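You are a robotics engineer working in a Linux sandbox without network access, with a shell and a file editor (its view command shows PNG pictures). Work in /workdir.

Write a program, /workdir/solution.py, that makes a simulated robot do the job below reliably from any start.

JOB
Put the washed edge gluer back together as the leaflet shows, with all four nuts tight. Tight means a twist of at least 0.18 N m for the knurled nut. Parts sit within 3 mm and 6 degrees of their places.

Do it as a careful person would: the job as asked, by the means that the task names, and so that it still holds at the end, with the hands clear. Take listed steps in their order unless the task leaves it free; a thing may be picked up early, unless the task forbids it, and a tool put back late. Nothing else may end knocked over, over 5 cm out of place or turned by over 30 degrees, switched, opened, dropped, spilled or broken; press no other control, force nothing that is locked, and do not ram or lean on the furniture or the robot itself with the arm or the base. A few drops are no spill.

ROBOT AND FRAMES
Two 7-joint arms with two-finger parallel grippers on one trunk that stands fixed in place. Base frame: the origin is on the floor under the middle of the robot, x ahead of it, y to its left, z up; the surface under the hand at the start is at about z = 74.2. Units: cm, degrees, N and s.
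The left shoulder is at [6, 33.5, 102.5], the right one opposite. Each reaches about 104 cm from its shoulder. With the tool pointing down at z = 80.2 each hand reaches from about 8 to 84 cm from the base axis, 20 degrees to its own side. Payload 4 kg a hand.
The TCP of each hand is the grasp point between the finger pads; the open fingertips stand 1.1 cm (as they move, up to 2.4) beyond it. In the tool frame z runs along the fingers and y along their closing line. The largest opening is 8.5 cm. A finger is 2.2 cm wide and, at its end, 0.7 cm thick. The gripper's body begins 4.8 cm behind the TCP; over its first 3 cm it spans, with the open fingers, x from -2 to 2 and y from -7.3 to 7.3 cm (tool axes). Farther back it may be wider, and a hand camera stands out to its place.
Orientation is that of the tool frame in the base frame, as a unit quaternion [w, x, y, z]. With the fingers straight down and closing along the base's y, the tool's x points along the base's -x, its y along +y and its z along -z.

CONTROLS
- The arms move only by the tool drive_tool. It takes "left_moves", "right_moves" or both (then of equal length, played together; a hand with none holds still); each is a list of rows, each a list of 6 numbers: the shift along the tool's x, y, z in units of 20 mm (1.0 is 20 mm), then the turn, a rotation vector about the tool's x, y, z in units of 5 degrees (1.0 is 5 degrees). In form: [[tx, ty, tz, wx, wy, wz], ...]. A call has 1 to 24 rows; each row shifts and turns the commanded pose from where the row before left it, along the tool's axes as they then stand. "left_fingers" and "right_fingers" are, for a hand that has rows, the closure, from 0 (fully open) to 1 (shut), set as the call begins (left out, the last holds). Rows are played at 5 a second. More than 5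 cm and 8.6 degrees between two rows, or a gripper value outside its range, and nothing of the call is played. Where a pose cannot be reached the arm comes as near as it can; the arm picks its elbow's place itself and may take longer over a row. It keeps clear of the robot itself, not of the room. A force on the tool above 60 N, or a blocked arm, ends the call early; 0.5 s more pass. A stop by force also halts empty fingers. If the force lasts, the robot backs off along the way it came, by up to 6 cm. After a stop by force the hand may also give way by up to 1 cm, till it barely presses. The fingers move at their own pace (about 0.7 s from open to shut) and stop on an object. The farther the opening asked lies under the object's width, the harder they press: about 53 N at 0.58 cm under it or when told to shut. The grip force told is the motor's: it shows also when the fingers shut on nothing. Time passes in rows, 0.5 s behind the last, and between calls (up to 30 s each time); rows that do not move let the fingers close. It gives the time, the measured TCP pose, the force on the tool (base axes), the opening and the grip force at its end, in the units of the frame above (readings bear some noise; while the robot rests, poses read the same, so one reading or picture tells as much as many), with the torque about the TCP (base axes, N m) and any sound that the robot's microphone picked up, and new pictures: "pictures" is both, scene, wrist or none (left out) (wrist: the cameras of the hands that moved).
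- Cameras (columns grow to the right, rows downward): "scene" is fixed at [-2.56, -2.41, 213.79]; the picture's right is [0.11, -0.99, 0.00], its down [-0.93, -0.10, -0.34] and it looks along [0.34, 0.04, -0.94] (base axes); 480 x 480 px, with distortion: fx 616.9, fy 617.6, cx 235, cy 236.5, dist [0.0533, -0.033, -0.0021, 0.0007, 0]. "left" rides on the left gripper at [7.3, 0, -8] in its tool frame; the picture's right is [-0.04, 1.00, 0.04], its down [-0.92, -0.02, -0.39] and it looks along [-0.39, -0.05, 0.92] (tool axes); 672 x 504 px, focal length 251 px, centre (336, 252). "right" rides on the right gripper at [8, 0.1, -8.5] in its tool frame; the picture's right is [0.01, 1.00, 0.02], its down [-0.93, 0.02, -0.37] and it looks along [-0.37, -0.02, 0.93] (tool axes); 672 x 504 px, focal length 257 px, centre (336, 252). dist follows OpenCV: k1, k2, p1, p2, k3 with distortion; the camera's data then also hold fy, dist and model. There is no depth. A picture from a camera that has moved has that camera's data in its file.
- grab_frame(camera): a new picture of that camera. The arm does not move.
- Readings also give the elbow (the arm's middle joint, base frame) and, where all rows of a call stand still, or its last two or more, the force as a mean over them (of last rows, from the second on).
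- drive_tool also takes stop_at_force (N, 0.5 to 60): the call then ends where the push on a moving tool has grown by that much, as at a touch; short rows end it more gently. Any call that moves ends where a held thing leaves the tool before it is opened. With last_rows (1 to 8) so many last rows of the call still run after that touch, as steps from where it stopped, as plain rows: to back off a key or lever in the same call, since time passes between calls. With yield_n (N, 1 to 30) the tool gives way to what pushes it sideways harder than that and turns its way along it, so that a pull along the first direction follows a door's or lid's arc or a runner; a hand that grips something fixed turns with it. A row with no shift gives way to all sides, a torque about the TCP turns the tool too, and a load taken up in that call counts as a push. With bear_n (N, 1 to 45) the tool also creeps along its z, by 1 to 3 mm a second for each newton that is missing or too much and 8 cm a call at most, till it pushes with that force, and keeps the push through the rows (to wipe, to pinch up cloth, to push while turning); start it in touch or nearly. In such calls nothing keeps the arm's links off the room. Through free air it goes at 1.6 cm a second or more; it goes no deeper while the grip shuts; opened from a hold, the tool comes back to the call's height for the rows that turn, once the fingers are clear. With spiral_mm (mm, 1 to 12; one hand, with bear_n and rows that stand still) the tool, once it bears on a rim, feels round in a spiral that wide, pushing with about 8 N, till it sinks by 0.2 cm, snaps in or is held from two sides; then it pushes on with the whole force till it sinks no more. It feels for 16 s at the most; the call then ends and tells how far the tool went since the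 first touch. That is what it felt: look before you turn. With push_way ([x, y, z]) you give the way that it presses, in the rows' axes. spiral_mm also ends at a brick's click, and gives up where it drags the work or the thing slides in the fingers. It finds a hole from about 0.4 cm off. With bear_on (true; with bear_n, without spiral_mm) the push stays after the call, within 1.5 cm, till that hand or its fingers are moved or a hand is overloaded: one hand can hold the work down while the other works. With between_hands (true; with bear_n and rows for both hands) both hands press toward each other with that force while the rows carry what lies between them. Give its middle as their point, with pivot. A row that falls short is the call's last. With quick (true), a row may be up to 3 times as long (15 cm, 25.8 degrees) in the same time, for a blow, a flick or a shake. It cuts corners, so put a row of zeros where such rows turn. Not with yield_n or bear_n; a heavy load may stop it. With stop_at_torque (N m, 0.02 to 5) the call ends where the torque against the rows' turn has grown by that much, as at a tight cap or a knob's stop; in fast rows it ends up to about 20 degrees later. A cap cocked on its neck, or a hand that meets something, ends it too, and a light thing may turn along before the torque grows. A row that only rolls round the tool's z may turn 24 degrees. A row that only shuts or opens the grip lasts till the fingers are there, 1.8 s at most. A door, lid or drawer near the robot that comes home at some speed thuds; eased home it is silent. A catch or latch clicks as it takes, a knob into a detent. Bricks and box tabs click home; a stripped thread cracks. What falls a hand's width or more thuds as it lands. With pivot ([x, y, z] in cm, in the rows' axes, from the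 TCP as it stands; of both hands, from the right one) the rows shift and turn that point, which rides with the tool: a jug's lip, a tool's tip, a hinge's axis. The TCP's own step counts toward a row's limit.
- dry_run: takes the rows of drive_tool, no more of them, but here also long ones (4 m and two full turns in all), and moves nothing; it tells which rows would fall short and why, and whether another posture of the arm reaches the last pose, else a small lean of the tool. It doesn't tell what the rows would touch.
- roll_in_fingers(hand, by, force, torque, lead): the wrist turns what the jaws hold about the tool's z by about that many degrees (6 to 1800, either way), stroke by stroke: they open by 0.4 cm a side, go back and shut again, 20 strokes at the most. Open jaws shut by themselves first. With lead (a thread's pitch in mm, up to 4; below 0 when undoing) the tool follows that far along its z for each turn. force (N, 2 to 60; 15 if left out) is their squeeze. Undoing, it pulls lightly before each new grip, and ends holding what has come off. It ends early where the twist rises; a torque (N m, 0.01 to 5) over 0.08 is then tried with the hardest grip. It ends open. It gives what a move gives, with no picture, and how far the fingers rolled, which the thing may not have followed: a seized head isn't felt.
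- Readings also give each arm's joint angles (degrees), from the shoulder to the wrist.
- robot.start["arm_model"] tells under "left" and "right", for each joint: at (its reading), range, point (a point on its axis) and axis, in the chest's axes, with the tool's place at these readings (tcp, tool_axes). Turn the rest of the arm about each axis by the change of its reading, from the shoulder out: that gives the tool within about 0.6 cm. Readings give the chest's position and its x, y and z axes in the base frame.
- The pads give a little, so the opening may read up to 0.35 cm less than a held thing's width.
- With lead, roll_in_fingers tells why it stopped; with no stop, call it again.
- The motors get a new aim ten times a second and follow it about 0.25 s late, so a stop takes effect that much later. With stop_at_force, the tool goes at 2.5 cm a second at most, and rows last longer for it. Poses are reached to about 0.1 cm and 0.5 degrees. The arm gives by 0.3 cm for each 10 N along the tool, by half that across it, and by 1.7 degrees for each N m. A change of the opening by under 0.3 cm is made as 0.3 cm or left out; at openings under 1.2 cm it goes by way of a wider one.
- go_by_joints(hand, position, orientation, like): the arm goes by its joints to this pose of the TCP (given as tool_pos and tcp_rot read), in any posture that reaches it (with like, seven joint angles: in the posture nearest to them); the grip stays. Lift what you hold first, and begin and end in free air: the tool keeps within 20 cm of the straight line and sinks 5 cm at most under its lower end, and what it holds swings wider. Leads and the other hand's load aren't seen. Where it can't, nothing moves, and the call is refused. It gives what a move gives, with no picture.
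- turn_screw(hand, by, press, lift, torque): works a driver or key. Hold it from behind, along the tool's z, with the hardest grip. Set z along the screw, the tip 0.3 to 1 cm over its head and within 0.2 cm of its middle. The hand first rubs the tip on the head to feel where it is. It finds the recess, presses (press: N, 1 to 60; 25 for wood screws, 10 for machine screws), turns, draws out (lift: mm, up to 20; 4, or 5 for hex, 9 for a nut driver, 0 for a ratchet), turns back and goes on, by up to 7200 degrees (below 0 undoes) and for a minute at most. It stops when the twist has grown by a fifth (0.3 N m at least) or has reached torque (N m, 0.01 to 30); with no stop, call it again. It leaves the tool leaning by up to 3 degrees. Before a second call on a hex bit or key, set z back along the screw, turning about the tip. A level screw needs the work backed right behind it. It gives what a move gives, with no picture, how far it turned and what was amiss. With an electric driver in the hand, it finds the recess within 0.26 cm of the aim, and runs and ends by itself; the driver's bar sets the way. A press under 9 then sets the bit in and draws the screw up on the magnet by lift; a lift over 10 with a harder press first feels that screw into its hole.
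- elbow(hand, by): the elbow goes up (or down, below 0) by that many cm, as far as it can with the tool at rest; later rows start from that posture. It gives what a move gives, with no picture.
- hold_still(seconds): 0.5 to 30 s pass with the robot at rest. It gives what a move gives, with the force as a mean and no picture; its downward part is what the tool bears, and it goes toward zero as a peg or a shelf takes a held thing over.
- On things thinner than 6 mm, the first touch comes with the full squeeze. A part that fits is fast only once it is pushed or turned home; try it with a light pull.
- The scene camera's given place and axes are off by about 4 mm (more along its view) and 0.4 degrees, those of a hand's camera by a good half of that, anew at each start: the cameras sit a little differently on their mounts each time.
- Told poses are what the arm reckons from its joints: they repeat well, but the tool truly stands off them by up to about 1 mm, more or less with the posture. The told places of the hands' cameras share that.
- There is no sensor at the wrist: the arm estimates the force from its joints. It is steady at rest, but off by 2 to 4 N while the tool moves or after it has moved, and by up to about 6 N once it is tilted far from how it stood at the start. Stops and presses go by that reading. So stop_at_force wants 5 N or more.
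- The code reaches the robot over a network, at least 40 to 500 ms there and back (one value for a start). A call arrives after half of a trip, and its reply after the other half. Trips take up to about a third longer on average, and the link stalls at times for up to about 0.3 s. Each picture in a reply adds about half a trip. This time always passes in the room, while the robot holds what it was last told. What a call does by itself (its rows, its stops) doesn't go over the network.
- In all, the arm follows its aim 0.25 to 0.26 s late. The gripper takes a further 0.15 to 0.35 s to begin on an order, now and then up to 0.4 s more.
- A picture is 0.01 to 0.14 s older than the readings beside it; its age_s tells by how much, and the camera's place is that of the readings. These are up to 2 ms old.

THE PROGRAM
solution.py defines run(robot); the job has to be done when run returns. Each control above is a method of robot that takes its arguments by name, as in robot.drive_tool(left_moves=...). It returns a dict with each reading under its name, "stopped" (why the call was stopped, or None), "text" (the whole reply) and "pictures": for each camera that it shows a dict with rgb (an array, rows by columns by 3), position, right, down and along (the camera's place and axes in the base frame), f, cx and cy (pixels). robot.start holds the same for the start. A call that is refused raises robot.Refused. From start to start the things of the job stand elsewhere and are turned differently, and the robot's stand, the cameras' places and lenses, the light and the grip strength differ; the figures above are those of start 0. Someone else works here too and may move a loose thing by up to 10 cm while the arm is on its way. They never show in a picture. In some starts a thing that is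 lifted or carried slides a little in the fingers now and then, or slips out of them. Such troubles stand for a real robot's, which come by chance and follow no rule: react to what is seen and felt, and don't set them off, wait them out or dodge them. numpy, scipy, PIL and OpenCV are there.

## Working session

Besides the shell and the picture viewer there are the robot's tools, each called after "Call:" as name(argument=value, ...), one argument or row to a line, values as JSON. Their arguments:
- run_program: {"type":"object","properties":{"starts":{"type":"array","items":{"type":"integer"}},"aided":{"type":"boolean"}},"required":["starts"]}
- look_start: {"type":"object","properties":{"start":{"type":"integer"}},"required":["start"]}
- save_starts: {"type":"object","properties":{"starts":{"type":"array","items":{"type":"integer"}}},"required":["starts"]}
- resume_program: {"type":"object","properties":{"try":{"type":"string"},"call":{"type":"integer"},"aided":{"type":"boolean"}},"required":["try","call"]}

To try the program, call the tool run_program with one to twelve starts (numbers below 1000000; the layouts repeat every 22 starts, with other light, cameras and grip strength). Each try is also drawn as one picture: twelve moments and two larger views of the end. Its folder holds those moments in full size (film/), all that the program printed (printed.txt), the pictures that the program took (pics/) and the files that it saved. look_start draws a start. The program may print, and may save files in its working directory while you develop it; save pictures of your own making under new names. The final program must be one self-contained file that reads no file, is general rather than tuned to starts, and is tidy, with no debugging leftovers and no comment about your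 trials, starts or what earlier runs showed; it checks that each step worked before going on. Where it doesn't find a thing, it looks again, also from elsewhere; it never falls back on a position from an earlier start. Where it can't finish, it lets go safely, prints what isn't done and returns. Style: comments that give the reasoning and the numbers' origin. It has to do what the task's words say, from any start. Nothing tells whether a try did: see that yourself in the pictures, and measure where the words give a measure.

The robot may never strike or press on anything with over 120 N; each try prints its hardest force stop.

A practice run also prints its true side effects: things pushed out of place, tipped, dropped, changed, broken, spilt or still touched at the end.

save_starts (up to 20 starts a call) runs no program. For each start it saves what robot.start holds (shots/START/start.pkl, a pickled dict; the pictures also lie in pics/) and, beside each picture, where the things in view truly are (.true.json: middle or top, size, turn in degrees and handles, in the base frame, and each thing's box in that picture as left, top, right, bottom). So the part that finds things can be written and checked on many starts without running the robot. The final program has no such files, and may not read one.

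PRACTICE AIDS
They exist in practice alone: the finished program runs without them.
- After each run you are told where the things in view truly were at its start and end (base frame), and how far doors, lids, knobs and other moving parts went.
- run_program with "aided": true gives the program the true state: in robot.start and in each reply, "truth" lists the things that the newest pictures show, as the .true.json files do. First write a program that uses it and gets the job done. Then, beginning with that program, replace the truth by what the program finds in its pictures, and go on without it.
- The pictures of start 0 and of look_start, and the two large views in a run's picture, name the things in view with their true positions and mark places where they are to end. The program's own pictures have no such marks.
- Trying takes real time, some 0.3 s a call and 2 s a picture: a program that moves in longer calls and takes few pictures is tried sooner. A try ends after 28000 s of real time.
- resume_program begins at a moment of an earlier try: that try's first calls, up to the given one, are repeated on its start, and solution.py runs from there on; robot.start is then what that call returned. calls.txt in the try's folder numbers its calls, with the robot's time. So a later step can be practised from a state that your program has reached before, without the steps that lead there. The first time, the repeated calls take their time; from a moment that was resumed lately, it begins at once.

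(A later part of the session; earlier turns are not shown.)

```bash
cd /workdir && cat src/10_geom.py src/20_shapes.py src/30_kinds.py
```

```text
import contextlib
import dataclasses
import functools
import itertools

import cv2
import numpy as np
from scipy import ndimage
from scipy.spatial.transform import Rotation

# ----------------------------------------------------------------------------------------------
# Poses: 4 x 4 matrices, lengths in cm, angles in degrees
# ----------------------------------------------------------------------------------------------
X, Y, Z = np.eye(3)


def turn(vector):
    return Rotation.from_rotvec(vector, degrees=True).as_matrix()


def turn_vector(matrix):
    return Rotation.from_matrix(matrix).as_rotvec(degrees=True)


def pose(position=(0, 0, 0), rotation=np.eye(3)):
    matrix = np.eye(4)
    matrix[:3, :3], matrix[:3, 3] = rotation, position
    return matrix


def spun(vector):
    return pose(rotation=turn(vector))


def inverse(matrix):
    return pose(-matrix[:3, :3].T @ matrix[:3, 3], matrix[:3, :3].T)


def apply(matrix, points):
    return np.asarray(points, float) @ matrix[:3, :3].T + matrix[:3, 3]


def raised(matrix, height):
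    return pose(height * Z) @ matrix


def backed(tool, distance):
    return tool @ pose(-distance * Z)


def unit(vectors):
    return vectors / np.maximum(np.linalg.norm(vectors, axis=-1, keepdims=True), 1e-9)


def wrap(angle):
    return (angle + 180) % 360 - 180


def heading(vector):
    return np.degrees(np.arctan2(vector[1], vector[0]))


def angle_between(a, b):
    return np.degrees(np.arccos(np.clip(unit(a) @ unit(b), -1, 1)))


def turn_between(a, b):
    return unit(np.cross(a, b)) * angle_between(a, b)


def gap(a, b):
    """Distance and angle between two poses."""
    return np.linalg.norm(a[:3, 3] - b[:3, 3]), np.linalg.norm(turn_vector(a[:3, :3].T @ b[:3, :3]))


# ----------------------------------------------------------------------------------------------
# Shapes. The gluer's measures were triangulated from hand-camera pictures and are given for a
# base plate of 17 x 21 cm; all parts share one scale factor, which is measured on the frame.
# ----------------------------------------------------------------------------------------------
class Shape:
    """A thing as boxes and rods, which hide and collide, and as points along its sharp edges."""

    def __init__(self, scale=1.0, step=0.16):
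        self.scale, self.step = scale, step
        self.boxes, self.rods, self.paints = [], [], []
        self.points, self.tangents = np.zeros((0, 3)), np.zeros((0, 3))

    def _add(self, points, tangents):
        self.points = np.vstack([self.points, points * self.scale])
        self.tangents = np.vstack([self.tangents, np.broadcast_to(tangents, points.shape)])

    def _along(self, length, least=1):
        count = max(least, int(length / self.step))
        return (np.arange(count)[:, None] + 0.5) / count

    def line(self, start, end):
        way = np.subtract(end, start, dtype=float)
        self._add(start + way * self._along(np.linalg.norm(way)), unit(way))
        return self

    def ring(self, axis, centre, radius, arc=(0, 360)):
        start, end = np.radians(arc)
        angle = start + (end - start) * self._along((end - start) * radius, 16)
        u, v = np.eye(3)[(axis + 1) % 3], np.eye(3)[(axis + 2) % 3]
        self._add(centre + radius * (np.cos(angle) * u + np.sin(angle) * v), np.cos(angle) * v - np.sin(angle) * u)
        return self

    def box(self, xs, ys, zs, edges=True):
        spans = np.sort([xs, ys, zs]).astype(float)
        self.boxes.append(spans.T * self.scale)
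        for axis in range(3 * edges):
            for a, b in itertools.product(spans[(axis + 1) % 3], spans[(axis + 2) % 3]):
                self.line(*(np.roll([end, a, b], axis) for end in spans[axis]))
        return self

    def rod(self, axis, centre, radius, span, rims=(0, 1)):
        self.rods.append((axis, np.multiply(centre, self.scale), radius * self.scale, np.multiply(span, self.scale)))
        for end in rims:
            self.ring(axis, centre + np.eye(3)[axis] * span[end], radius)
        return self

    def groove(self, xs, z, arc, radius=0.56):
        """A half-round seat for a roller's shaft, across a face at height z."""
        x, y, height = (self.points / self.scale).T
        keep = (x < min(xs) - 0.01) | (x > max(xs) + 0.01) | (np.hypot(y, height - z) > radius)
        self.points, self.tangents = self.points[keep], self.tangents[keep]
        for x, y in zip(xs, (-radius, radius)):
            self.ring(0, (x, 0, z), radius, arc).line((xs[0], y, z), (xs[1], y, z))
        return self

    def paint(self, colour, xs, ys, zs):
        """Marks a block inside the thing whose picture must have this colour."""
        self.paints.append((colour, np.transpose([xs, ys, zs]) * self.scale))
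        return self

    def outline(self, eye):
        """The edge points that can be seen from eye, with their directions."""
        points, tangents = [self.points], [self.tangents]
        for axis, centre, radius, span in self.rods:
            way = np.eye(3)[axis]
            out = (eye - centre) * (1 - way)
            cosine = min(radius / max(np.linalg.norm(out), 1e-6), 1.0)
            along = span[0] + (span[1] - span[0]) * self._along(span[1] - span[0])
            for side in (-1, 1):
                limb = cosine * unit(out) + side * np.sqrt(1 - cosine ** 2) * np.cross(way, unit(out))
                points.append(centre + radius * limb + along * way)
                tangents.append(np.broadcast_to(way, points[-1].shape))
        points, tangents = np.vstack(points), np.vstack(tangents)
        seen = ~self.hides(points, eye, -0.02)
        return points[seen], tangents[seen]

    def hides(self, points, eye, margin):
        """Which points have the shape, grown by margin, between them and eye."""
        ray = eye - points
        ray[np.abs(ray) < 1e-9] = 1e-9
        hidden = np.zeros(len(points), bool)
        for low, high in self.boxes:
            a, b = (low - margin - points) / ray, (high + margin - points) / ray
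            hidden |= np.minimum(a, b).max(1).clip(0) < np.maximum(a, b).min(1).clip(None, 1)
        for axis, centre, radius, span in self.rods:
            start, way = np.delete(points - centre, axis, 1), np.delete(ray, axis, 1)
            square, half = (way ** 2).sum(1), (start * way).sum(1)
            root = np.sqrt((half ** 2 - square * ((start ** 2).sum(1) - (radius + margin) ** 2)).clip(0))
            ends = (span + [-margin, margin] - points[:, [axis]]) / ray[:, [axis]]
            hidden |= (np.maximum((-half - root) / square, ends.min(1)).clip(0)
                       < np.minimum((root - half) / square, ends.max(1)).clip(None, 1))
        return hidden

    def distance(self, points):
        """About how far each point lies outside the shape; below 0 inside."""
        found = [np.maximum(low - points, points - high).max(1) for low, high in self.boxes]
        for axis, centre, radius, span in self.rods:
            across = np.linalg.norm(np.delete(points - centre, axis, 1), axis=1) - radius
            found.append(np.max([across, span[0] - points[:, axis], points[:, axis] - span[1]], axis=0))
        return np.min(found, axis=0)


def both(half):
    return -half, half


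def lattice(low, high, step):
    axes = [np.linspace(a, b, int(np.ceil((b - a) / step)) + 1) for a, b in zip(low, high)]
    return np.stack(np.meshgrid(*axes, indexing="ij"), -1).reshape(-1, len(axes))


def finger_tip(width):
    """How far the fingertips stand beyond the TCP: they swing on 5.75 cm links, from 1.1 cm when open."""
    return np.sqrt(5.75 ** 2 - (width / 2 - 0.55) ** 2) - 3.3


@functools.lru_cache(None)
def gripper_shape(width, with_camera=False):
    shape, half, tip = Shape(step=0.35), width / 2, finger_tip(width)
    for side in (-1, 1):
        # Pad, finger, knuckle and links as (half breadth, inner y, outer y, z from, z to).
        for x, inner, outer, low, high in ((1.1, half, half + 0.72, tip - 3.75, tip),
                                           (0.8, half, half + 1.35, tip - 4.2, tip - 0.55),
                                           (1.4, half, half + 3.1, tip - 6.0, tip - 4.1),
                                           (2.0, 0.5, half + 3.7, -7.0, tip - 6.0)):
            shape.box(both(x), (side * inner, side * outer), (low, high))
    shape.box(both(2.0), both(max(6.4, half + 3)), (-9.5, -6.0))
    if with_camera:
        shape.box((-5.3, 4.6), both(4.6), (-20, -8.2)).box((4.6, 10.2), both(2.0), (-20, -6.8))
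        shape.rod(2, 0 * Z, 7.5, (-38, -22))
    return shape


def pads_shape(width):
    """The edges of the open finger pads that the hand's own camera sees."""
    shape = Shape(step=0.1)
    for side in (-1, 1):
        inner, outer = side * (width / 2 + 0.01), side * (width / 2 + 0.74)
        shape.line((1.02, outer, -2.4), (1.02, outer, 0.7)).line((-1.08, inner, -2), (-1.08, inner, 0.7))
        shape.line((-0.7, inner, 1.1), (0.7, inner, 1.1))
        shape.line((1.02, inner + side * 0.2, -2.57), (1.02, outer - side * 0.1, -2.57))
    return shape


# The frame's axes: x along the rollers toward the handwheel, y from the feed table to the
# delivery table, z up from the bench.
PLATE_TOP, CHEEK_TOP, PEDESTAL_TOP, POCKET_FLOOR, STUD_TOP = 1.33, 5.05, 6.31, 4.54, 10.86
STUD_X, STUD_Y, PIN_X, PIN_YS, WIPER_Y = 6.3, 2.6, -1.9, (6.31, 8.81), 3.35
FEED_PIN_TOP, DELIVERY_PIN_TOP = 8.38, 7.11
THREAD_PITCH = 1.25  # mm


@functools.lru_cache(2)
def frame_shape(scale):
    shape = Shape(scale, 0.25).box(both(8.5), both(10.5), (0, PLATE_TOP))
    for side, pin_top in ((-1, FEED_PIN_TOP), (1, DELIVERY_PIN_TOP)):
        cheek, pocket = (side * 5.52, side * 7.08), (side * 4.23, side * 5.0)
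        shape.box(cheek, both(3.48), (PLATE_TOP, CHEEK_TOP)).groove(cheek, CHEEK_TOP, (180, 360))
        for end in (-1, 1):
            stud = np.array([side * STUD_X, end * STUD_Y, 0])
            shape.rod(2, stud, 0.28, (CHEEK_TOP, STUD_TOP - 0.15), rims=[0])
            shape.ring(2, stud + STUD_TOP * Z, 0.2).ring(2, stud + 9.82 * Z, 0.29)
            shape.box((side * 2.31, side * 3.3), (end * 2.97, end * 3.5), (PLATE_TOP, 1.9))
        shape.box((side * 3.87, side * 4.42), both(1.2), (PLATE_TOP, 1.9))
        # The wiper's pocket: a post, the two prongs of its fork and an end stop.
        shape.box(pocket, (2.3, 4.4), (PLATE_TOP, POCKET_FLOOR), edges=False)
        shape.box(pocket, (2.3, 2.57), (PLATE_TOP, 5.46)).box(pocket, (4.13, 4.4), (PLATE_TOP, 5.46))
        shape.box((side * 5.11, side * 5.43), (3.65, 4.4), (PLATE_TOP, 5.46))
        shape.box((side * 1.94, -side * 2.44), (side * 5.57, side * 9.57), (PLATE_TOP, PEDESTAL_TOP))
        for y in PIN_YS:
            pin = np.array([PIN_X, side * y, 0])
            shape.rod(2, pin, 0.22, (PEDESTAL_TOP, pin_top - 0.1), rims=[0]).ring(2, pin + pin_top * Z, 0.12)
    return shape.paint("green", both(8.5), both(10.5), (1, PLATE_TOP))


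def cradle_shape(scale):
    """The wooden rest on which, or in which, the rollers may lie."""
    shape = Shape(scale, 0.25).box(both(6.2), both(5.2), (-1.76, -1.26))
    for side in (-1, 1):
        shape.box(both(6.2), (side * 3.92, side * 4.72), (-1.26, 1.76))
    return shape.paint("wood", both(6.2), both(4.9), both(1.5))


def drilled_bar(scale, size, holes, radius, colour):
    half = np.divide(size, 2)
    shape = Shape(scale).box(*map(both, half)).paint(colour, *map(both, half))
    for (x, y), z in itertools.product(holes, both(half[2])):
        shape.ring(2, (x, y, z), radius)
    return shape


def pan_shape(scale):
    shape = Shape(scale).box(both(3.6), both(2.7), (-1.5, -1.3), edges=False)
    for side in (-1, 1):
        shape.box((side * 3.5, side * 3.8), both(2.7), (-1.5, 1.43), edges=False)
        shape.box(both(3.6), (side * 2.6, side * 2.9), (-1.5, 1.43), edges=False)
        # Only the straight stretches of rim and foot: the corners are round.
        for x, y, z in ((3.81, 2.91, 1.43), (3.5, 2.6, 1.43), (3.8, 2.9, -1.37)):
            shape.line((side * x, -2.4, z), (side * x, 2.4, z)).line((-3.3, side * y, z), (3.3, side * y, z))
    return shape.paint("grey", both(3.75), both(2.85), both(1.5))


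def roller_shape(scale, radius, colour):
    centre = np.zeros(3)
    shape = Shape(scale).rod(0, centre, radius, both(2.96)).rod(0, centre, 0.45, both(7.5))
    for side in (-1, 1):
        shape.rod(0, centre, 0.7, np.sort([side * 5.12, side * 5.28]))
    return shape.paint(colour, both(2.8), both(0.95 * radius), both(0.3 * radius))


# ----------------------------------------------------------------------------------------------
# The parts, in the leaflet's order
# ----------------------------------------------------------------------------------------------
@dataclasses.dataclass(eq=False)
class Kind:
    """One sort of part. Its origin is its body's middle; seated, its axes are the frame's."""

    name: str
    shape: Shape
    size: np.ndarray  # of the body that the fingers take
    seats: np.ndarray  # where the origin belongs, one row for each part of this sort
    grips: list  # (axis that the fingers close along, point for the fingertips) that fit at the seat
    entry: float  # how far above its seat the part first meets the gluer
    same: list  # the turns that leave it as it was
    round_axis: int = None  # any turn about this axis leaves it as it was, too

    @property
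    def rolls(self):
        return self.round_axis == 0

    @property
    def screws(self):
        return self.round_axis == 2

    def free(self, spread):
        """The spread of a fit in the part's own axes, without the turn that cannot be seen."""
        return [0 if index - 3 == self.round_axis else value for index, value in enumerate(spread)]

    def contains(self, where, point):
        return (np.abs(apply(inverse(where), point)) < self.size / 2 + 0.3).all()

    def symmetries(self):
        spins = [0 * Z] if self.round_axis is None else np.outer(range(0, 360, 15), np.eye(3)[self.round_axis])
        return np.array([same @ spun(spin) for same in self.same for spin in spins])

    def ways(self, where):
        """All poses in which the part takes up the same space as in this one."""
        return where @ self.symmetries

    def look_alikes(self):
        """The turns that leave its outline nearly as it was."""
        turns = Rotation.create_group("O").as_rotvec(degrees=True)
        return [vector for vector in turns if np.abs(np.abs(turn(vector)) @ self.size - self.size).max() < 0.7]

    @property
    def hover(self):
        """How far above its seat the part is well clear of the whole gluer."""
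        return (STUD_TOP + 2.5) * self.shape.scale - self.seats[0, 2] + self.size[2] / 2

    def rests(self):
        """Its poses on a surface at height 0: upright, then on each other face that makes a difference."""
        rests, faces = [], []
        for vector in [0 * X] if self.rolls else [0 * X, 180 * X, 90 * X, -90 * X, 90 * Y, -90 * Y]:
            up = turn(vector)[2]
            if not any(np.allclose(up, face, atol=0.01) for face in faces):
                rests.append(pose(np.abs(up) @ self.size / 2 * Z, turn(vector)))
                faces += [way[2, :3] for way in self.ways(rests[-1])]
        return rests

    def holds(self, leans):
        """(tool pose in the part's axes, width) for each grip, camera side and lean."""
        holds = []
        for (axis, point), side, lean in itertools.product(self.grips, (0, 180), leans):
            # The 2.2 cm wide fingertip's lower corner stays at the grip's depth.
            tip = tool_down(point + 1.1 * abs(np.sin(np.radians(lean))) * Z, side + 90 * (1 - axis), lean)
            holds.append((tip @ pose(-finger_tip(self.size[axis]) * Z), self.size[axis]))
        return holds

    def all_round_holds(self):
        """The same from all sides, for a part that is only to be moved or turned over."""
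        holds = []
        for axis, angle, side in itertools.product(np.flatnonzero(self.size < WIDEST), range(0, 360, 18), (1, -1)):
            closing = side * np.eye(3)[axis]
            along = (turn(angle * closing) @ np.roll(closing, 1)).round(9)
            across = np.cross(closing, along)
            # The fingertip goes up to 1 cm past the middle, but its corners stay 1.5 mm short of the far faces.
            # From a nut's collar side they have to overhang, or the round rim is squeezed out.
            room = self.size / 2 - 0.15 + 0.45 * (X + Y) * (self.screws and along[2] > 0)
            tip = np.sign(along) * np.minimum(room - 1.1 * np.abs(across), np.abs(along))
            spare = (self.size / 2 - 1.2) @ (np.abs(across) == 1)
            for shift in (0, -spare, spare) if spare > 1 else [0]:
                tool = pose(tip + shift * across, np.c_[across, closing, along])
                holds.append((tool @ pose(-finger_tip(self.size[axis]) * Z), self.size[axis]))
        return holds

    def turns_from_upright(self, rest):
        """How many quarter turns about the fingers' closing line it takes to stand the part upright."""
        up = np.abs(rest[2, :3]).argmax()
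        if up == 2:
            return 0 if rest[2, 2] > 0 else 2
        return 1 if self.size[1 - up] < WIDEST else 2


@dataclasses.dataclass(eq=False)
class Part:
    kind: Kind
    pose: np.ndarray = None  # in the base frame, while it lies loose and its place is known
    seat: np.ndarray = None  # in the frame's axes, once it is fitted
    last_seen: np.ndarray = None  # where to look first for a part that is lost

    def lose(self, point):
        self.pose, self.last_seen = None, point


def make_kinds(scale):
    def kind(name, shape, size, seats, grips, entry, same=(), round_axis=None):
        return Kind(name, shape, np.multiply(size, scale), np.multiply(seats, scale),
                    [(axis, np.multiply(point, scale)) for axis, point in grips], entry * scale,
                    [np.eye(4)] + [spun(180 * axis) for axis in same], round_axis)

    block, cap, nut, guide = (1.6, 7, 3.67), (1.6, 7, 1.4), (2.6, 2.6, 1.2), (1.4, 4.8, 1.8)
    feed, delivery, wiper = (5.6, 7.6, 0.8), (5.6, 8.4, 0.8), (10, 0.96, 1.6)
    block_top = CHEEK_TOP + block[2]
    cap_top = block_top + cap[2]
    stud_holes, pins = [(0, y) for y in both(STUD_Y)], np.mean(PIN_YS)
    drum_ends = 0, (0, 0, 0.65)  # just above the shaft; for a roller that lies against a wall
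    centre, above, below = np.zeros(3), (180, 360), (0, 180)

    glue_roller = roller_shape(scale, 2.2, "grey").rod(0, centre, 0.88, (7.5, 8.1)).rod(0, centre, 2.54, (8.1, 8.94))
    glue_roller.paint("dark", (8.1, 9.0), both(2.3), both(1.0))
    wiper_shape = drilled_bar(scale, wiper, [], 0, "blue").box(both(3.0), (-1.07, -0.48), (-0.8, -0.6))
    block_shape = drilled_bar(scale, block, stud_holes, 0.34, "bronze")
    block_shape.groove(both(0.8), block[2] / 2, above).groove(both(0.8), -block[2] / 2, below)
    # Black looks half a pixel thinner than it is.
    cap_shape = drilled_bar(scale, np.subtract(cap, 0.04), stud_holes, 0.34, "dark").groove(both(0.78), -0.68, below)
    nut_shape = Shape(scale, 0.1).rod(2, centre, 1.26, (-0.35, 0.54)).rod(2, centre, 0.8, (-0.58, -0.35))
    nut_shape.ring(2, 0.55 * Z, 0.36).ring(2, -0.59 * Z, 0.36).paint("brass", both(1.1), both(1.1), both(0.6))

    return [
        kind("glue pan", pan_shape(scale), (7.6, 5.8, 3), [(0, 0, PLATE_TOP + 1.5)],
             [(1, (x, 0, -0.3)) for x in (0, -1.6, 1.6)], 0.7, [Z]),
        # The fingertips end 0.55 cm under the drum's axis, just short of the pan's rim.
        kind("glue roller", glue_roller, (6, 4.4, 4.4), [(0, 0, CHEEK_TOP)],
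             [(1, (x, 0, -0.55)) for x in (0.7, 2.0, -0.8)] + [drum_ends], 1.5, round_axis=0),
        # Its lip lies against the drum, which leaves room for a finger only beyond the drum's ends.
        kind("glue wiper", wiper_shape, wiper, [(0, WIPER_Y, POCKET_FLOOR + 0.8)],
             [(1, (x, 0, 0.2)) for x in both(4.1)], 1.2),
        # Taken by its sides, the fingertips have to stay above the handwheel, 1.1 cm under the block's top.
        kind("bearing block", block_shape, block, [(x, 0, CHEEK_TOP + block[2] / 2) for x in both(STUD_X)],
             [(1, (0, 0, -0.45)), (0, (0, 0, 0.85))], STUD_TOP - CHEEK_TOP, [X, Y, Z]),
        kind("pressure roller", roller_shape(scale, 1.38, "red"), (6, 2.8, 2.8), [(0, 0, block_top)],
             [(1, (x, 0, -0.85)) for x in (0, -1.8, 1.8)] + [drum_ends], 0.9, [Z], round_axis=0),
        # Taken by its sides, the fingers have to pass beside the shaft that the cap covers.
        kind("bearing cap", cap_shape, cap, [(x, 0, block_top + cap[2] / 2) for x in both(STUD_X)],
             [(1, (0, 0, -0.48)), *((0, (0, y, -0.48)) for y in both(2.1))], STUD_TOP - block_top, [Z]),
        kind("knurled nut", nut_shape, nut, [(x, y, cap_top + 0.6) for x in both(STUD_X) for y in both(STUD_Y)],
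             [(1, (0, 0, -0.38))], STUD_TOP - cap_top, round_axis=2),
        # The tables are taken outward of their middles, away from the nuts.
        kind("delivery table", drilled_bar(scale, delivery, [(PIN_X, y - 6.61) for y in PIN_YS], 0.27, "yellow"),
             delivery, [(0, 6.61, PEDESTAL_TOP + 0.4)], [(0, (0, y, -0.24)) for y in (0.5, 2.5)], 1.0),
        kind("feed table", drilled_bar(scale, feed, [(PIN_X, 6.2 - y) for y in PIN_YS], 0.27, "grey"),
             feed, [(0, -6.2, PEDESTAL_TOP + 0.4)], [(0, (0, y, -0.24)) for y in (-0.8, -2.5)], FEED_PIN_TOP - PEDESTAL_TOP),
        kind("side guide", drilled_bar(scale, guide, [(0, y - pins) for y in PIN_YS], 0.27, "orange"),
             guide, [(PIN_X, -pins, PEDESTAL_TOP + 1.7)], [(axis, (0, 0, -0.6)) for axis in (1, 0)],
             FEED_PIN_TOP - PEDESTAL_TOP - 0.8, [X, Y, Z]),
    ]
```

```bash
cd /workdir && cat src/50_arm.py src/60_world.py src/70_plan.py
```

```text
# ----------------------------------------------------------------------------------------------
# The arms
# ----------------------------------------------------------------------------------------------
def tool_down(position, camera_side, lean=0.0):
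    """Tool pose with the fingers down and the hand camera toward the heading camera_side.

    A positive lean tips the fingers toward the camera's side, which lifts the camera.
    """
    return pose(position, turn(camera_side * Z) @ turn(180 * X) @ turn(lean * Y))


class Kinematics:
    """One arm's joints, kept in the elbow-up posture (third joint at 0), clear of the room."""

    SHORTEST, LONGEST = 25.3, 72.7  # stretch; the elbow's range allows 24.3 to 73.5 cm

    def __init__(self, model, chest):
        self.at, self.limits = np.array(model["at"]), np.array(model["range"])
        self.points = apply(chest, model["point"])
        self.axes = unit(np.array(model["axis"]) @ chest[:3, :3].T)
        self.tool = chest @ pose(model["tcp"], turn(turn_vector(np.transpose(model["tool_axes"]))))
        self.shoulder = self.points[1]
        self.wrist = apply(inverse(self.tool), self.points[5])

    def forward(self, joints):
        """The tool's pose and its Jacobian (cm and degrees for each degree of a joint)."""
        moved, points, axes = np.eye(4), [], []
        for point, axis, rotation in zip(self.points, self.axes, turn(self.axes * (joints - self.at)[:, None])):
            points.append(apply(moved, point))
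            axes.append(moved[:3, :3] @ axis)
            moved = moved @ pose(point - rotation @ point, rotation)
        tool = moved @ self.tool
        return tool, np.c_[np.radians(np.cross(axes, tool[:3, 3] - points)), axes].T

    def stretch(self, tool):
        """Distance from shoulder to wrist."""
        return np.linalg.norm(apply(tool, self.wrist) - self.shoulder)

    def solve(self, tool, roll_margin=2):
        """Joint angles for the pose, or None if it is out of reach or close to a joint's end."""
        if not self.SHORTEST < self.stretch(tool) < self.LONGEST:
            return None
        out = heading(apply(tool, self.wrist) - self.shoulder)
        joints = np.array([out * self.axes[0, 2], 40, 0, 80, 0, 60, 0])
        now, jacobian = self.forward(joints)
        joints[6] = turn_vector(tool[:3, :3] @ now[:3, :3].T) @ jacobian[3:, 6]
        free = [0, 1, 3, 4, 5, 6]
        for _ in range(25):
            now, jacobian = self.forward(joints)
            error = np.r_[tool[:3, 3] - now[:3, 3], turn_vector(tool[:3, :3] @ now[:3, :3].T)]
            if np.abs(error).max() < 0.01:
                joints = wrap(joints)
                margin = np.minimum(joints - self.limits[:, 0], self.limits[:, 1] - joints)
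                return joints if margin.min() > 2 and margin[6] > roll_margin else None
            step = np.linalg.lstsq(jacobian[:, free], error, rcond=None)[0]
            joints[free] += step * min(1, 20 / np.abs(step).max())
        return None


class Trouble(Exception):
    """A step went wrong; a fresh look and another try may mend it."""


OPEN, WIDEST = 8.53, 8.1  # the fingers' opening, and the widest thing that they get round
# Paces in cm a row. A stop takes 0.25 s and the arm presses with 33 N for each cm that it is held
# back, so FAST is for free air only, and at CREEP a touch overshoots by no more than 6 N.
FAST, SLOW, FEEL, CREEP = 3.5, 0.9, 0.5, 0.15
TOUCH = 7  # N; the force reading wanders by up to 4 N in motion
TUG = 15  # N; that, and twice the weight of the heaviest part


class Arm:
    def __init__(self, robot, hand):
        self.robot, self.hand, self.reading = robot, hand, robot.start
        self.side = 1 if hand == "left" else -1
        chest = pose(robot.start["chest position"], np.transpose(robot.start["chest axes"]))
        self.joints = Kinematics(robot.start["arm_model"][hand], chest)
        self.camera = Camera(robot.start["pictures"][hand], self.tool)

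    @property
    def tool(self):
        quaternion = np.roll(self.reading[f"{self.hand}_tcp_rot"], -1)
        return pose(self.reading[f"{self.hand}_tool_pos"], Rotation.from_quat(quaternion).as_matrix())

    @property
    def width(self):
        return self.reading[f"{self.hand}_width"]

    def look(self):
        return View(self.robot.grab_frame(camera=self.hand)["pictures"][self.hand], self.camera, self.width)

    def drive(self, rows, **options):
        self.reading = self.robot.drive_tool(**{f"{self.hand}_moves": np.asarray(rows).tolist()}, **options)
        return not self.reading["stopped"]

    def set_fingers(self, width):
        # The fingers may take 0.75 s to begin and 0.7 s to get there.
        self.drive(np.zeros((5, 6)), **{f"{self.hand}_fingers": float(np.clip(1 - width / OPEN, 0, 1))})

    def move(self, *legs, **options):
        """Goes in straight lines; each leg is (pose, pace). Tells whether nothing stopped it."""
        way = [self.tool]
        for goal, pace in legs:
            start, (distance, angle) = way[-1], gap(way[-1], goal)
            step, count = inverse(start) @ goal, int(max(distance / pace, angle / 6)) + 1
            way += [start @ pose(share * step[:3, 3], turn(share * turn_vector(step[:3, :3])))
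                    for share in np.arange(1, count + 1) / count]
        steps = [inverse(a) @ b for a, b in zip(way, way[1:])]
        rows = [np.r_[step[:3, 3] / 2, turn_vector(step[:3, :3]) / 5] for step in steps]
        return all(self.drive(rows[first:first + 24], **options) for first in range(0, len(rows), 24))

    def feel_in(self):
        """Presses down lightly and circles by 2 mm, till a held part's holes find their pins."""
        self.drive(np.zeros((10, 6)), bear_n=10, spiral_mm=2, push_way=(-self.tool[2, :3]).tolist())

    def nearest(self, tool):
        """The pose, drawn level toward the shoulder as far as the reach demands."""
        inward = unit((self.joints.shoulder - tool[:3, 3]) * (X + Y))
        nearer = (pose(back * inward) @ tool for back in np.arange(0, 60, 0.5))
        return next((near for near in nearer if self.joints.stretch(near) < self.joints.LONGEST), tool)

    def aloft(self, tool, height):
        """The pose lifted to the height, and righted as far as it takes to keep the wrist well bent."""
        place, righting = [*tool[:2, 3], max(tool[2, 3], height)], turn_between(tool[:3, 2], -Z)
        for share in np.linspace(0, 1, 5):
            lifted = self.nearest(pose(place, turn(share * righting) @ tool[:3, :3]))
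            joints = self.joints.solve(lifted)
            if joints is not None and abs(joints[4]) < 70 and joints[5] > 35:
                break
        return lifted

    def go_by_joints(self, tool, joints):
        self.reading = self.robot.go_by_joints(
            hand=self.hand, position=tool[:3, 3].tolist(), like=joints.tolist(),
            orientation=np.roll(Rotation.from_matrix(tool[:3, :3]).as_quat(), 1).tolist())
        return not self.reading["stopped"]

    def swing(self, tool):
        """Goes by the joints, which also restores the elbow-up posture."""
        tool = self.nearest(tool)
        goal = self.joints.solve(tool)
        if goal is None:
            raise Trouble(f"a pose is out of the {self.hand} arm's reach")
        with contextlib.suppress(self.robot.Refused):
            return self.go_by_joints(tool, goal)
        # A way that leads through the straight wrist is found only in short steps.
        start = self.reading[f"{self.hand}_joint angles"]
        for joints in np.linspace(start, goal, 2 + int(np.abs(goal - start).max() / 14))[1:-1]:
            with contextlib.suppress(self.robot.Refused):
                if not self.go_by_joints(self.joints.forward(joints)[0], joints):
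                    return False
        return self.go_by_joints(tool, goal)

    def rise(self, height):
        return self.tool[2, 3] > height - 1 or self.move((self.aloft(self.tool, height), FAST))

    def travel(self, goal, height):
        """Up to the height, across, and down to the goal."""
        rise = max(height - goal[2, 3], 0)
        if not (self.rise(height) and self.swing(self.aloft(goal, height))):
            return False
        near = pose(min(3, rise) * unit((self.tool - goal)[:3, 3])) @ goal
        return rise == 0 or self.move((near, FAST), (goal, SLOW))


def arm_for(arms, point):
    return max(arms, key=lambda arm: arm.side * point[1])


# ----------------------------------------------------------------------------------------------
# What is known of the bench
# ----------------------------------------------------------------------------------------------
AREA = (16, -62), (90, 62)  # all of the bench that the arms reach
SURE = 0.66  # likeness: parts score 0.7 to 1, look-alikes seldom more than 0.6


def best(found):
    """The entry with the highest first item."""
    return max(found, key=lambda entry: entry[0])


def recognise(kind, guess, views, others, yaws=(0, 180)):
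    """The likeness and pose of a lying part within 1.2 cm of the guess."""
    found = []
    for yaw in yaws:
        axes = pose(guess[:3, 3], turn(heading(guess[:3, 0]) * Z))
        # A roller may lie on its rest or lean on it; all else lies flat.
        wide = [1.2, 1.2, 1.2, 0, 12, 25] if kind.rolls else [1.2, 1.2, 0, 0, 0, 90]
        start = search(kind.shape, moved(axes, np.r_[0, 0, 0, yaw * Z]) @ guess, views, wide, others, axes)
        axes = pose(start[:3, 3], turn(heading(start[:3, 0]) * Z))
        where = fit(kind.shape, start, views, [1, 1, 0.5, 0, 5 * kind.rolls, 6], (4, 3, 2, 2), others, axes)
        # The bench's height is known better than a few pictures tell a part's.
        if not kind.rolls and abs((where - start)[2, 3]) < 0.5:
            where = fit(kind.shape, start, views, [1, 1, 0, 0, 0, 6], (4, 3, 2, 2), others, axes)
        found.append((likeness(kind.shape, where, views, others), where))
    return best(found)


def locate(shape, guess, views, spread, others, axes=None):
    """The likeness and pose of the better of two fits: from the guess, and from a search round it."""
    starts = guess, search(shape, guess, views, spread, others, axes)
    fits = [fit(shape, start, views, spread, others=others, axes=axes) for start in starts]
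    return best([(likeness(shape, where, views, others), where) for where in fits])


def way_round(kind, guess, views, others, turns, spread):
    """Of the given turns of a part, the one that explains most edges: holes, grooves, lips and collars decide."""
    found, colour = [], None if kind.rolls else kind.shape.paints[0][0]
    for vector in turns:
        where = fit(kind.shape, guess @ spun(vector), views, kind.free(spread), others=others, axes=guess @ spun(vector))
        found.append((evidence(kind.shape, where, views, others, colour), where))
    log(" way_round", [int(f[0]) for f in found])
    return best(found)[1]


class World:
    def __init__(self):
        self.frame, self.scale, self.bench, self.relief = None, 0.96, 74.2, None
        self.kinds, self.parts, self.random = [], [], np.random.default_rng(0)
        self.cradles = []  # (shape, pose) of the roller rest, once it is seen
        self.snags = []  # tool poses that the fingers could not get down to

    def place_of(self, part):
        return part.pose if part.seat is None else self.frame @ part.seat

    def things(self, but=None):
        """(shape, pose) of each thing whose place is known."""
        known = [(part.kind.shape, self.place_of(part)) for part in self.parts if part is not but]
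        return [(frame_shape(self.scale), self.frame), *self.cradles, *(thing for thing in known if thing[1] is not None)]

    def fitted(self, frame):
        return [(part.kind.shape, frame @ part.seat) for part in self.parts if part.seat is not None]

    def free_seats(self, kind):
        taken = [part.seat[:3, 3] for part in self.parts if part.kind is kind and part.seat is not None]
        return [self.frame @ pose(seat) for seat in kind.seats if all(np.linalg.norm(seat - other) > 1 for other in taken)]

    def bare_places(self, part):
        """Some poses just over the bench with room for the part, within both arms' reach if there are such."""
        radius = np.linalg.norm(part.kind.shape.points, axis=1).max() + 2
        spots = np.array(self.relief.bare_spots(radius)).reshape(-1, 3)
        for shape, where in self.things(but=part):
            spots = spots[shape.distance(apply(inverse(where), spots)) > radius]
        spots = sorted(spots, key=lambda spot: np.hypot(spot[0] - 42, 1.5 * spot[1]))[:20]
        # They differ from call to call, so a place that led nowhere is not chosen again and again.
        return np.array([pose(spot + 0.4 * Z, turn(self.random.uniform(0, 360) * Z)) for spot in 2 * spots])

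    def find_frame(self, views):
        shape, found = frame_shape(self.scale), [(0, None)]
        for guess in Plan(views, (22, -35), (85, 35)).matches(shape, pose(self.bench * Z), 2):
            near = nearest_views(views, guess[:3, 3], 5)
            # From above the plate looks much the same every way round; the edges decide.
            for yaw in range(0, 360, 90):
                where = search(shape, guess @ spun(yaw * Z), near, [2.5, 2.5, 0.5, 0, 0, 8])
                where = fit(shape, where, near, [2, 2, 2, 0, 0, 5], (8, 6, 4, 3, 2), self.fitted(where))
                found.append((edge_support(shape, where, near, self.fitted(where)), where))
        support, where = best(found)
        log("find_frame", sorted([round(f[0], 2) for f in found]))
        if support < 0.3:
            raise Trouble("the gluer's frame is not in sight")
        self.frame = where

    def frame_as_seen(self, views, others=()):
        """The frame's exact pose in these pictures, or None if it no longer stands where it stood."""
        shape, others = frame_shape(self.scale), self.fitted(self.frame) + list(others)
        frame = fit(shape, self.frame, views, [1, 1, 0.3, 0, 0, 3], (8, 6, 4, 3, 2, 2), others)
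        log(" frame", (frame - self.frame)[:3, 3], gap(frame, self.frame)[1], edge_support(shape, frame, views, others), show=(shape, frame, views[0], others))
        if edge_support(shape, frame, views, others) < 0.42:
            return None
        self.frame = raised(frame, self.bench - frame[2, 3])
        return frame

    def find_cradle(self, views):
        shape, found, self.cradles = cradle_shape(self.scale), [(0, None)], []
        for guess in Plan(views, *AREA).matches(shape, pose((self.bench + 1.76 * self.scale) * Z), 3):
            near, others = nearest_views(views, guess[:3, 3], 4), self.things()
            for yaw, flip in itertools.product((0, 90), (0, 180)):
                where = search(shape, guess @ spun(yaw * Z) @ spun(flip * X), near, [2.5, 2.5, 0, 0, 0, 20], others)
                where = fit(shape, where, near, [1, 1, 0.2, 2, 2, 5], others=others)
                found.append((likeness(shape, where, near, others), where))
        score, where = best(found)
        log("cradle", sorted([round(float(f[0]), 2) for f in found])[-4:], where)
        self.cradles = [(shape, where)] if score > SURE - 0.1 else []

    def find_parts(self, parts, views, low, high, any_face):
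        """Gives each of the parts the pose at which it is seen lying in the area, if it is."""
        plan, found, others = Plan(views, low, high), [], self.things()
        for kind in dict.fromkeys(part.kind for part in parts):
            for rest in kind.rests()[:None if any_face else 1]:
                for guess in plan.matches(kind.shape, raised(rest, self.bench + 0.5 * kind.rolls), len(kind.seats) + 6):
                    found.append((*recognise(kind, guess, nearest_views(views, guess[:3, 3], 4), others), kind))
        # The best matches come first, and no two parts can be in one place.
        for score, where, kind in sorted(found, key=lambda entry: -entry[0]):
            part = next((part for part in parts if part.kind is kind and part.pose is None), None)
            inside = any(other.kind.contains(other.pose, where[:3, 3]) for other in self.parts if other.pose is not None)
            if part and score > SURE and not inside:
                part.pose = where
                log("found", kind.name, score, where, "vs truth", versus(kind, where))

    def find_tumbled(self, part, views, low, high):
        """The likeness and pose of a part that may lean on something, or lie on the gluer."""
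        shape, found, others = part.kind.shape, [(0, None)], self.things(but=part)
        for guess in tumbled_matches(shape, views, np.r_[low, self.bench], np.r_[high, self.bench + 13], others):
            near = nearest_views(views, guess[:3, 3], 6)
            beside = [thing for thing in others if gap(thing[1], guess)[0] < 22]
            where = search(shape, guess, near, [0.5, 0.5, 0.8, 15, 15, 10], beside)
            where = fit(shape, where, near, [1, 1, 1, 10, 10, 10], others=beside)
            found.append((likeness(shape, where, near, beside), where))
        log("tumbled", sorted([round(f[0], 2) for f in found])[-6:], best(found)[1], "vs truth", len(found) > 1 and versus(part.kind, best(found)[1]))
        return best(found)

    def settled(self, kind, where):
        """The pose made exactly flat, if the part lies on the bench with one of its faces."""
        for rest, way in itertools.product(kind.rests(), kind.ways(where)):
            up = way[:3, :3] @ rest[2, :3]
            if not kind.rolls and angle_between(up, Z) < 8 and abs(way[2, 3] - self.bench - rest[2, 3]) < 0.17:
                return pose([*way[:2, 3], self.bench + rest[2, 3]], turn(turn_between(up, Z)) @ way[:3, :3])
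        return where


# ----------------------------------------------------------------------------------------------
# Choosing the arm and the grip
# ----------------------------------------------------------------------------------------------
LOOK_RISE = 8  # from this far over its grip the hand camera sees a whole part, past the fingertips
TAKE_GAP, RELEASE_GAP = 1.4, 0.7  # how much wider than the part the fingers open
DETOUR, HOPELESS = 50, 500  # costs: of setting a part down on the way, and of a plan not worth trying


@dataclasses.dataclass(eq=False)
class Transfer:
    """One way to take a part and put it somewhere."""

    cost: float
    part: Part
    arm: Arm
    hold: np.ndarray  # the tool's pose in the part's axes
    width: float
    start: np.ndarray
    goal: np.ndarray
    seat: np.ndarray  # the goal in the frame's axes, or None if the goal is on the bench

    @property
    def threaded(self):
        """Whether this is a nut that is on its stud already."""
        kind = self.part.kind
        return kind.screws and self.seat is not None and gap(self.start, self.goal)[0] < kind.entry + 0.3


def pose_cost(world, arm, tool, width, rise, obstacles, limit=np.inf):
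    """How awkward a tool pose is: one for each degree of lean, much more for coming near anything."""
    lean, stretch = angle_between(tool[:3, 2], -Z), arm.joints.stretch(raised(tool, rise))
    cost = lean + 2 * max(stretch - 68, 0) + 0.3 * max(-arm.side * tool[1, 3], 0)
    cost += sum(100 for snag in world.snags if gap(snag, tool)[0] < 3 and abs(snag[:3, 1] @ tool[:3, 1]) > 0.9)
    # Farther across than 20 cm the other arm is parked.
    if cost > limit or lean > 60 or arm.side * tool[1, 3] < -20 or stretch > arm.joints.LONGEST:
        return np.inf
    hand = gripper_shape(round(min(width, OPEN), 1), True)
    points = apply(tool, hand.points)
    cost += 0.2 * world.relief.covers(points).sum() + 1000 * max(world.bench - points[:, 2].min(), 0)
    for shape, where in obstacles:
        if cost < limit and np.linalg.norm((where - tool)[:2, 3]) < 25 + lean / 3:
            clear = min(shape.distance(apply(inverse(where), points)).min(),
                        hand.distance(apply(inverse(tool) @ where, shape.points)).min())
            cost += 500 * max(-clear, 0) + 20 * max(0.6 - clear, 0)
    joints = arm.joints.solve(tool, roll_margin=12) if cost < limit else None
    if joints is None:
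        return np.inf
    # Where the wrist is straight, or has to pass through that, a small move of the tool whirls the forearm round.
    return cost + max(abs(joints[4]) - 70, 0) + 3 * max(20 - joints[5], 0) + (joints[6] / 100) ** 2


def cheapest_way(world, part, arm, places, hold, width, rise, limit=HOPELESS):
    """(cost, pose) of the least awkward way round for the held part at one of the places."""
    obstacles, found = world.things(but=part), (np.inf, None)
    ways = np.concatenate([part.kind.ways(place) for place in places])
    for way in ways[np.argsort((ways @ hold)[:, 2, 2].round(3), kind="stable")]:
        cost = pose_cost(world, arm, way @ hold, width, rise, obstacles, limit)
        if cost < limit:
            # A small gain is not worth the search.
            found, limit = (cost, way), 0.9 * cost - 3
    return found


def best_transfer(world, arms, part, starts, goals, to_seat, limit=HOPELESS):
    """The least awkward way to bring the part from a start to a goal; its cost is infinite if there is none."""
    kind, found = part.kind, Transfer(np.inf, *[None] * 7)
    # A nut is screwed on by the wrist's roll, so the tool has to stand along its axis.
    holds = kind.holds([0] if kind.screws else [0, -12, 12, -24, 24]) if to_seat or kind.rolls else kind.all_round_holds()
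    for (hold, width), arm in itertools.product(holds, arms):
        # The camera sees little of a part that sits between close fingers, or behind them; a shallow grip is weak.
        aside, _, beyond = inverse(hold)[:3, 3]
        cost = 15 * (width < 2) + 15 * max(-aside - 2, 0) + 2 * abs(aside) + 20 * max(beyond - finger_tip(width), 0)
        taking, way = cheapest_way(world, part, arm, starts, hold, width + TAKE_GAP, LOOK_RISE, limit - cost)
        if way is not None:
            putting, goal = cheapest_way(world, part, arm, goals, hold, width + RELEASE_GAP, kind.hover, limit - cost - taking)
            if goal is not None:
                seat = inverse(world.frame) @ goal if to_seat else None
                found = Transfer(cost + taking + putting, part, arm, hold, width, way, goal, seat)
                limit = 0.95 * found.cost - 2
    return found


def next_transfer(world, arms, part):
    """Straight to a seat if that goes well; else onto bare bench, upright or a quarter turn nearer to it."""
    kind, seats = part.kind, world.free_seats(part.kind)
    seats = [seat for seat in seats if gap(seat, part.pose)[0] < 2] or seats
    found = best_transfer(world, arms, part, [part.pose], seats, True)
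    if found.cost > DETOUR and len(world.bare_places(part)):
        places = [list(world.bare_places(part) @ rest) for rest in kind.rests()]
        lowest, onward = found.cost, best_transfer(world, arms, part, places[0], seats, True).cost
        for goals in sorted(places, key=lambda goals: kind.turns_from_upright(goals[0])):
            # A quarter turn costs some 120, most of it lean, and one more detour.
            turns = kind.turns_from_upright(goals[0])
            later = onward + DETOUR + (120 + DETOUR) * turns
            if turns == 1 == kind.turns_from_upright(part.pose) and later < lowest:
                # If the part can only be moved, then to a place where it can be stood up.
                standing_up = best_transfer(world, [arm_for(arms, part.pose[:3, 3])], part, goals, places[0], False)
                goals = [standing_up.start] if standing_up.cost < np.inf else goals
            first = best_transfer(world, arms, part, [part.pose], goals, False, min(lowest - later, HOPELESS))
            if first.cost + later < lowest:
                found, lowest = first, first.cost + later
    if found.cost == np.inf:
        raise Trouble(f"no arm can bring the {kind.name} to its seat")
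    return found
```

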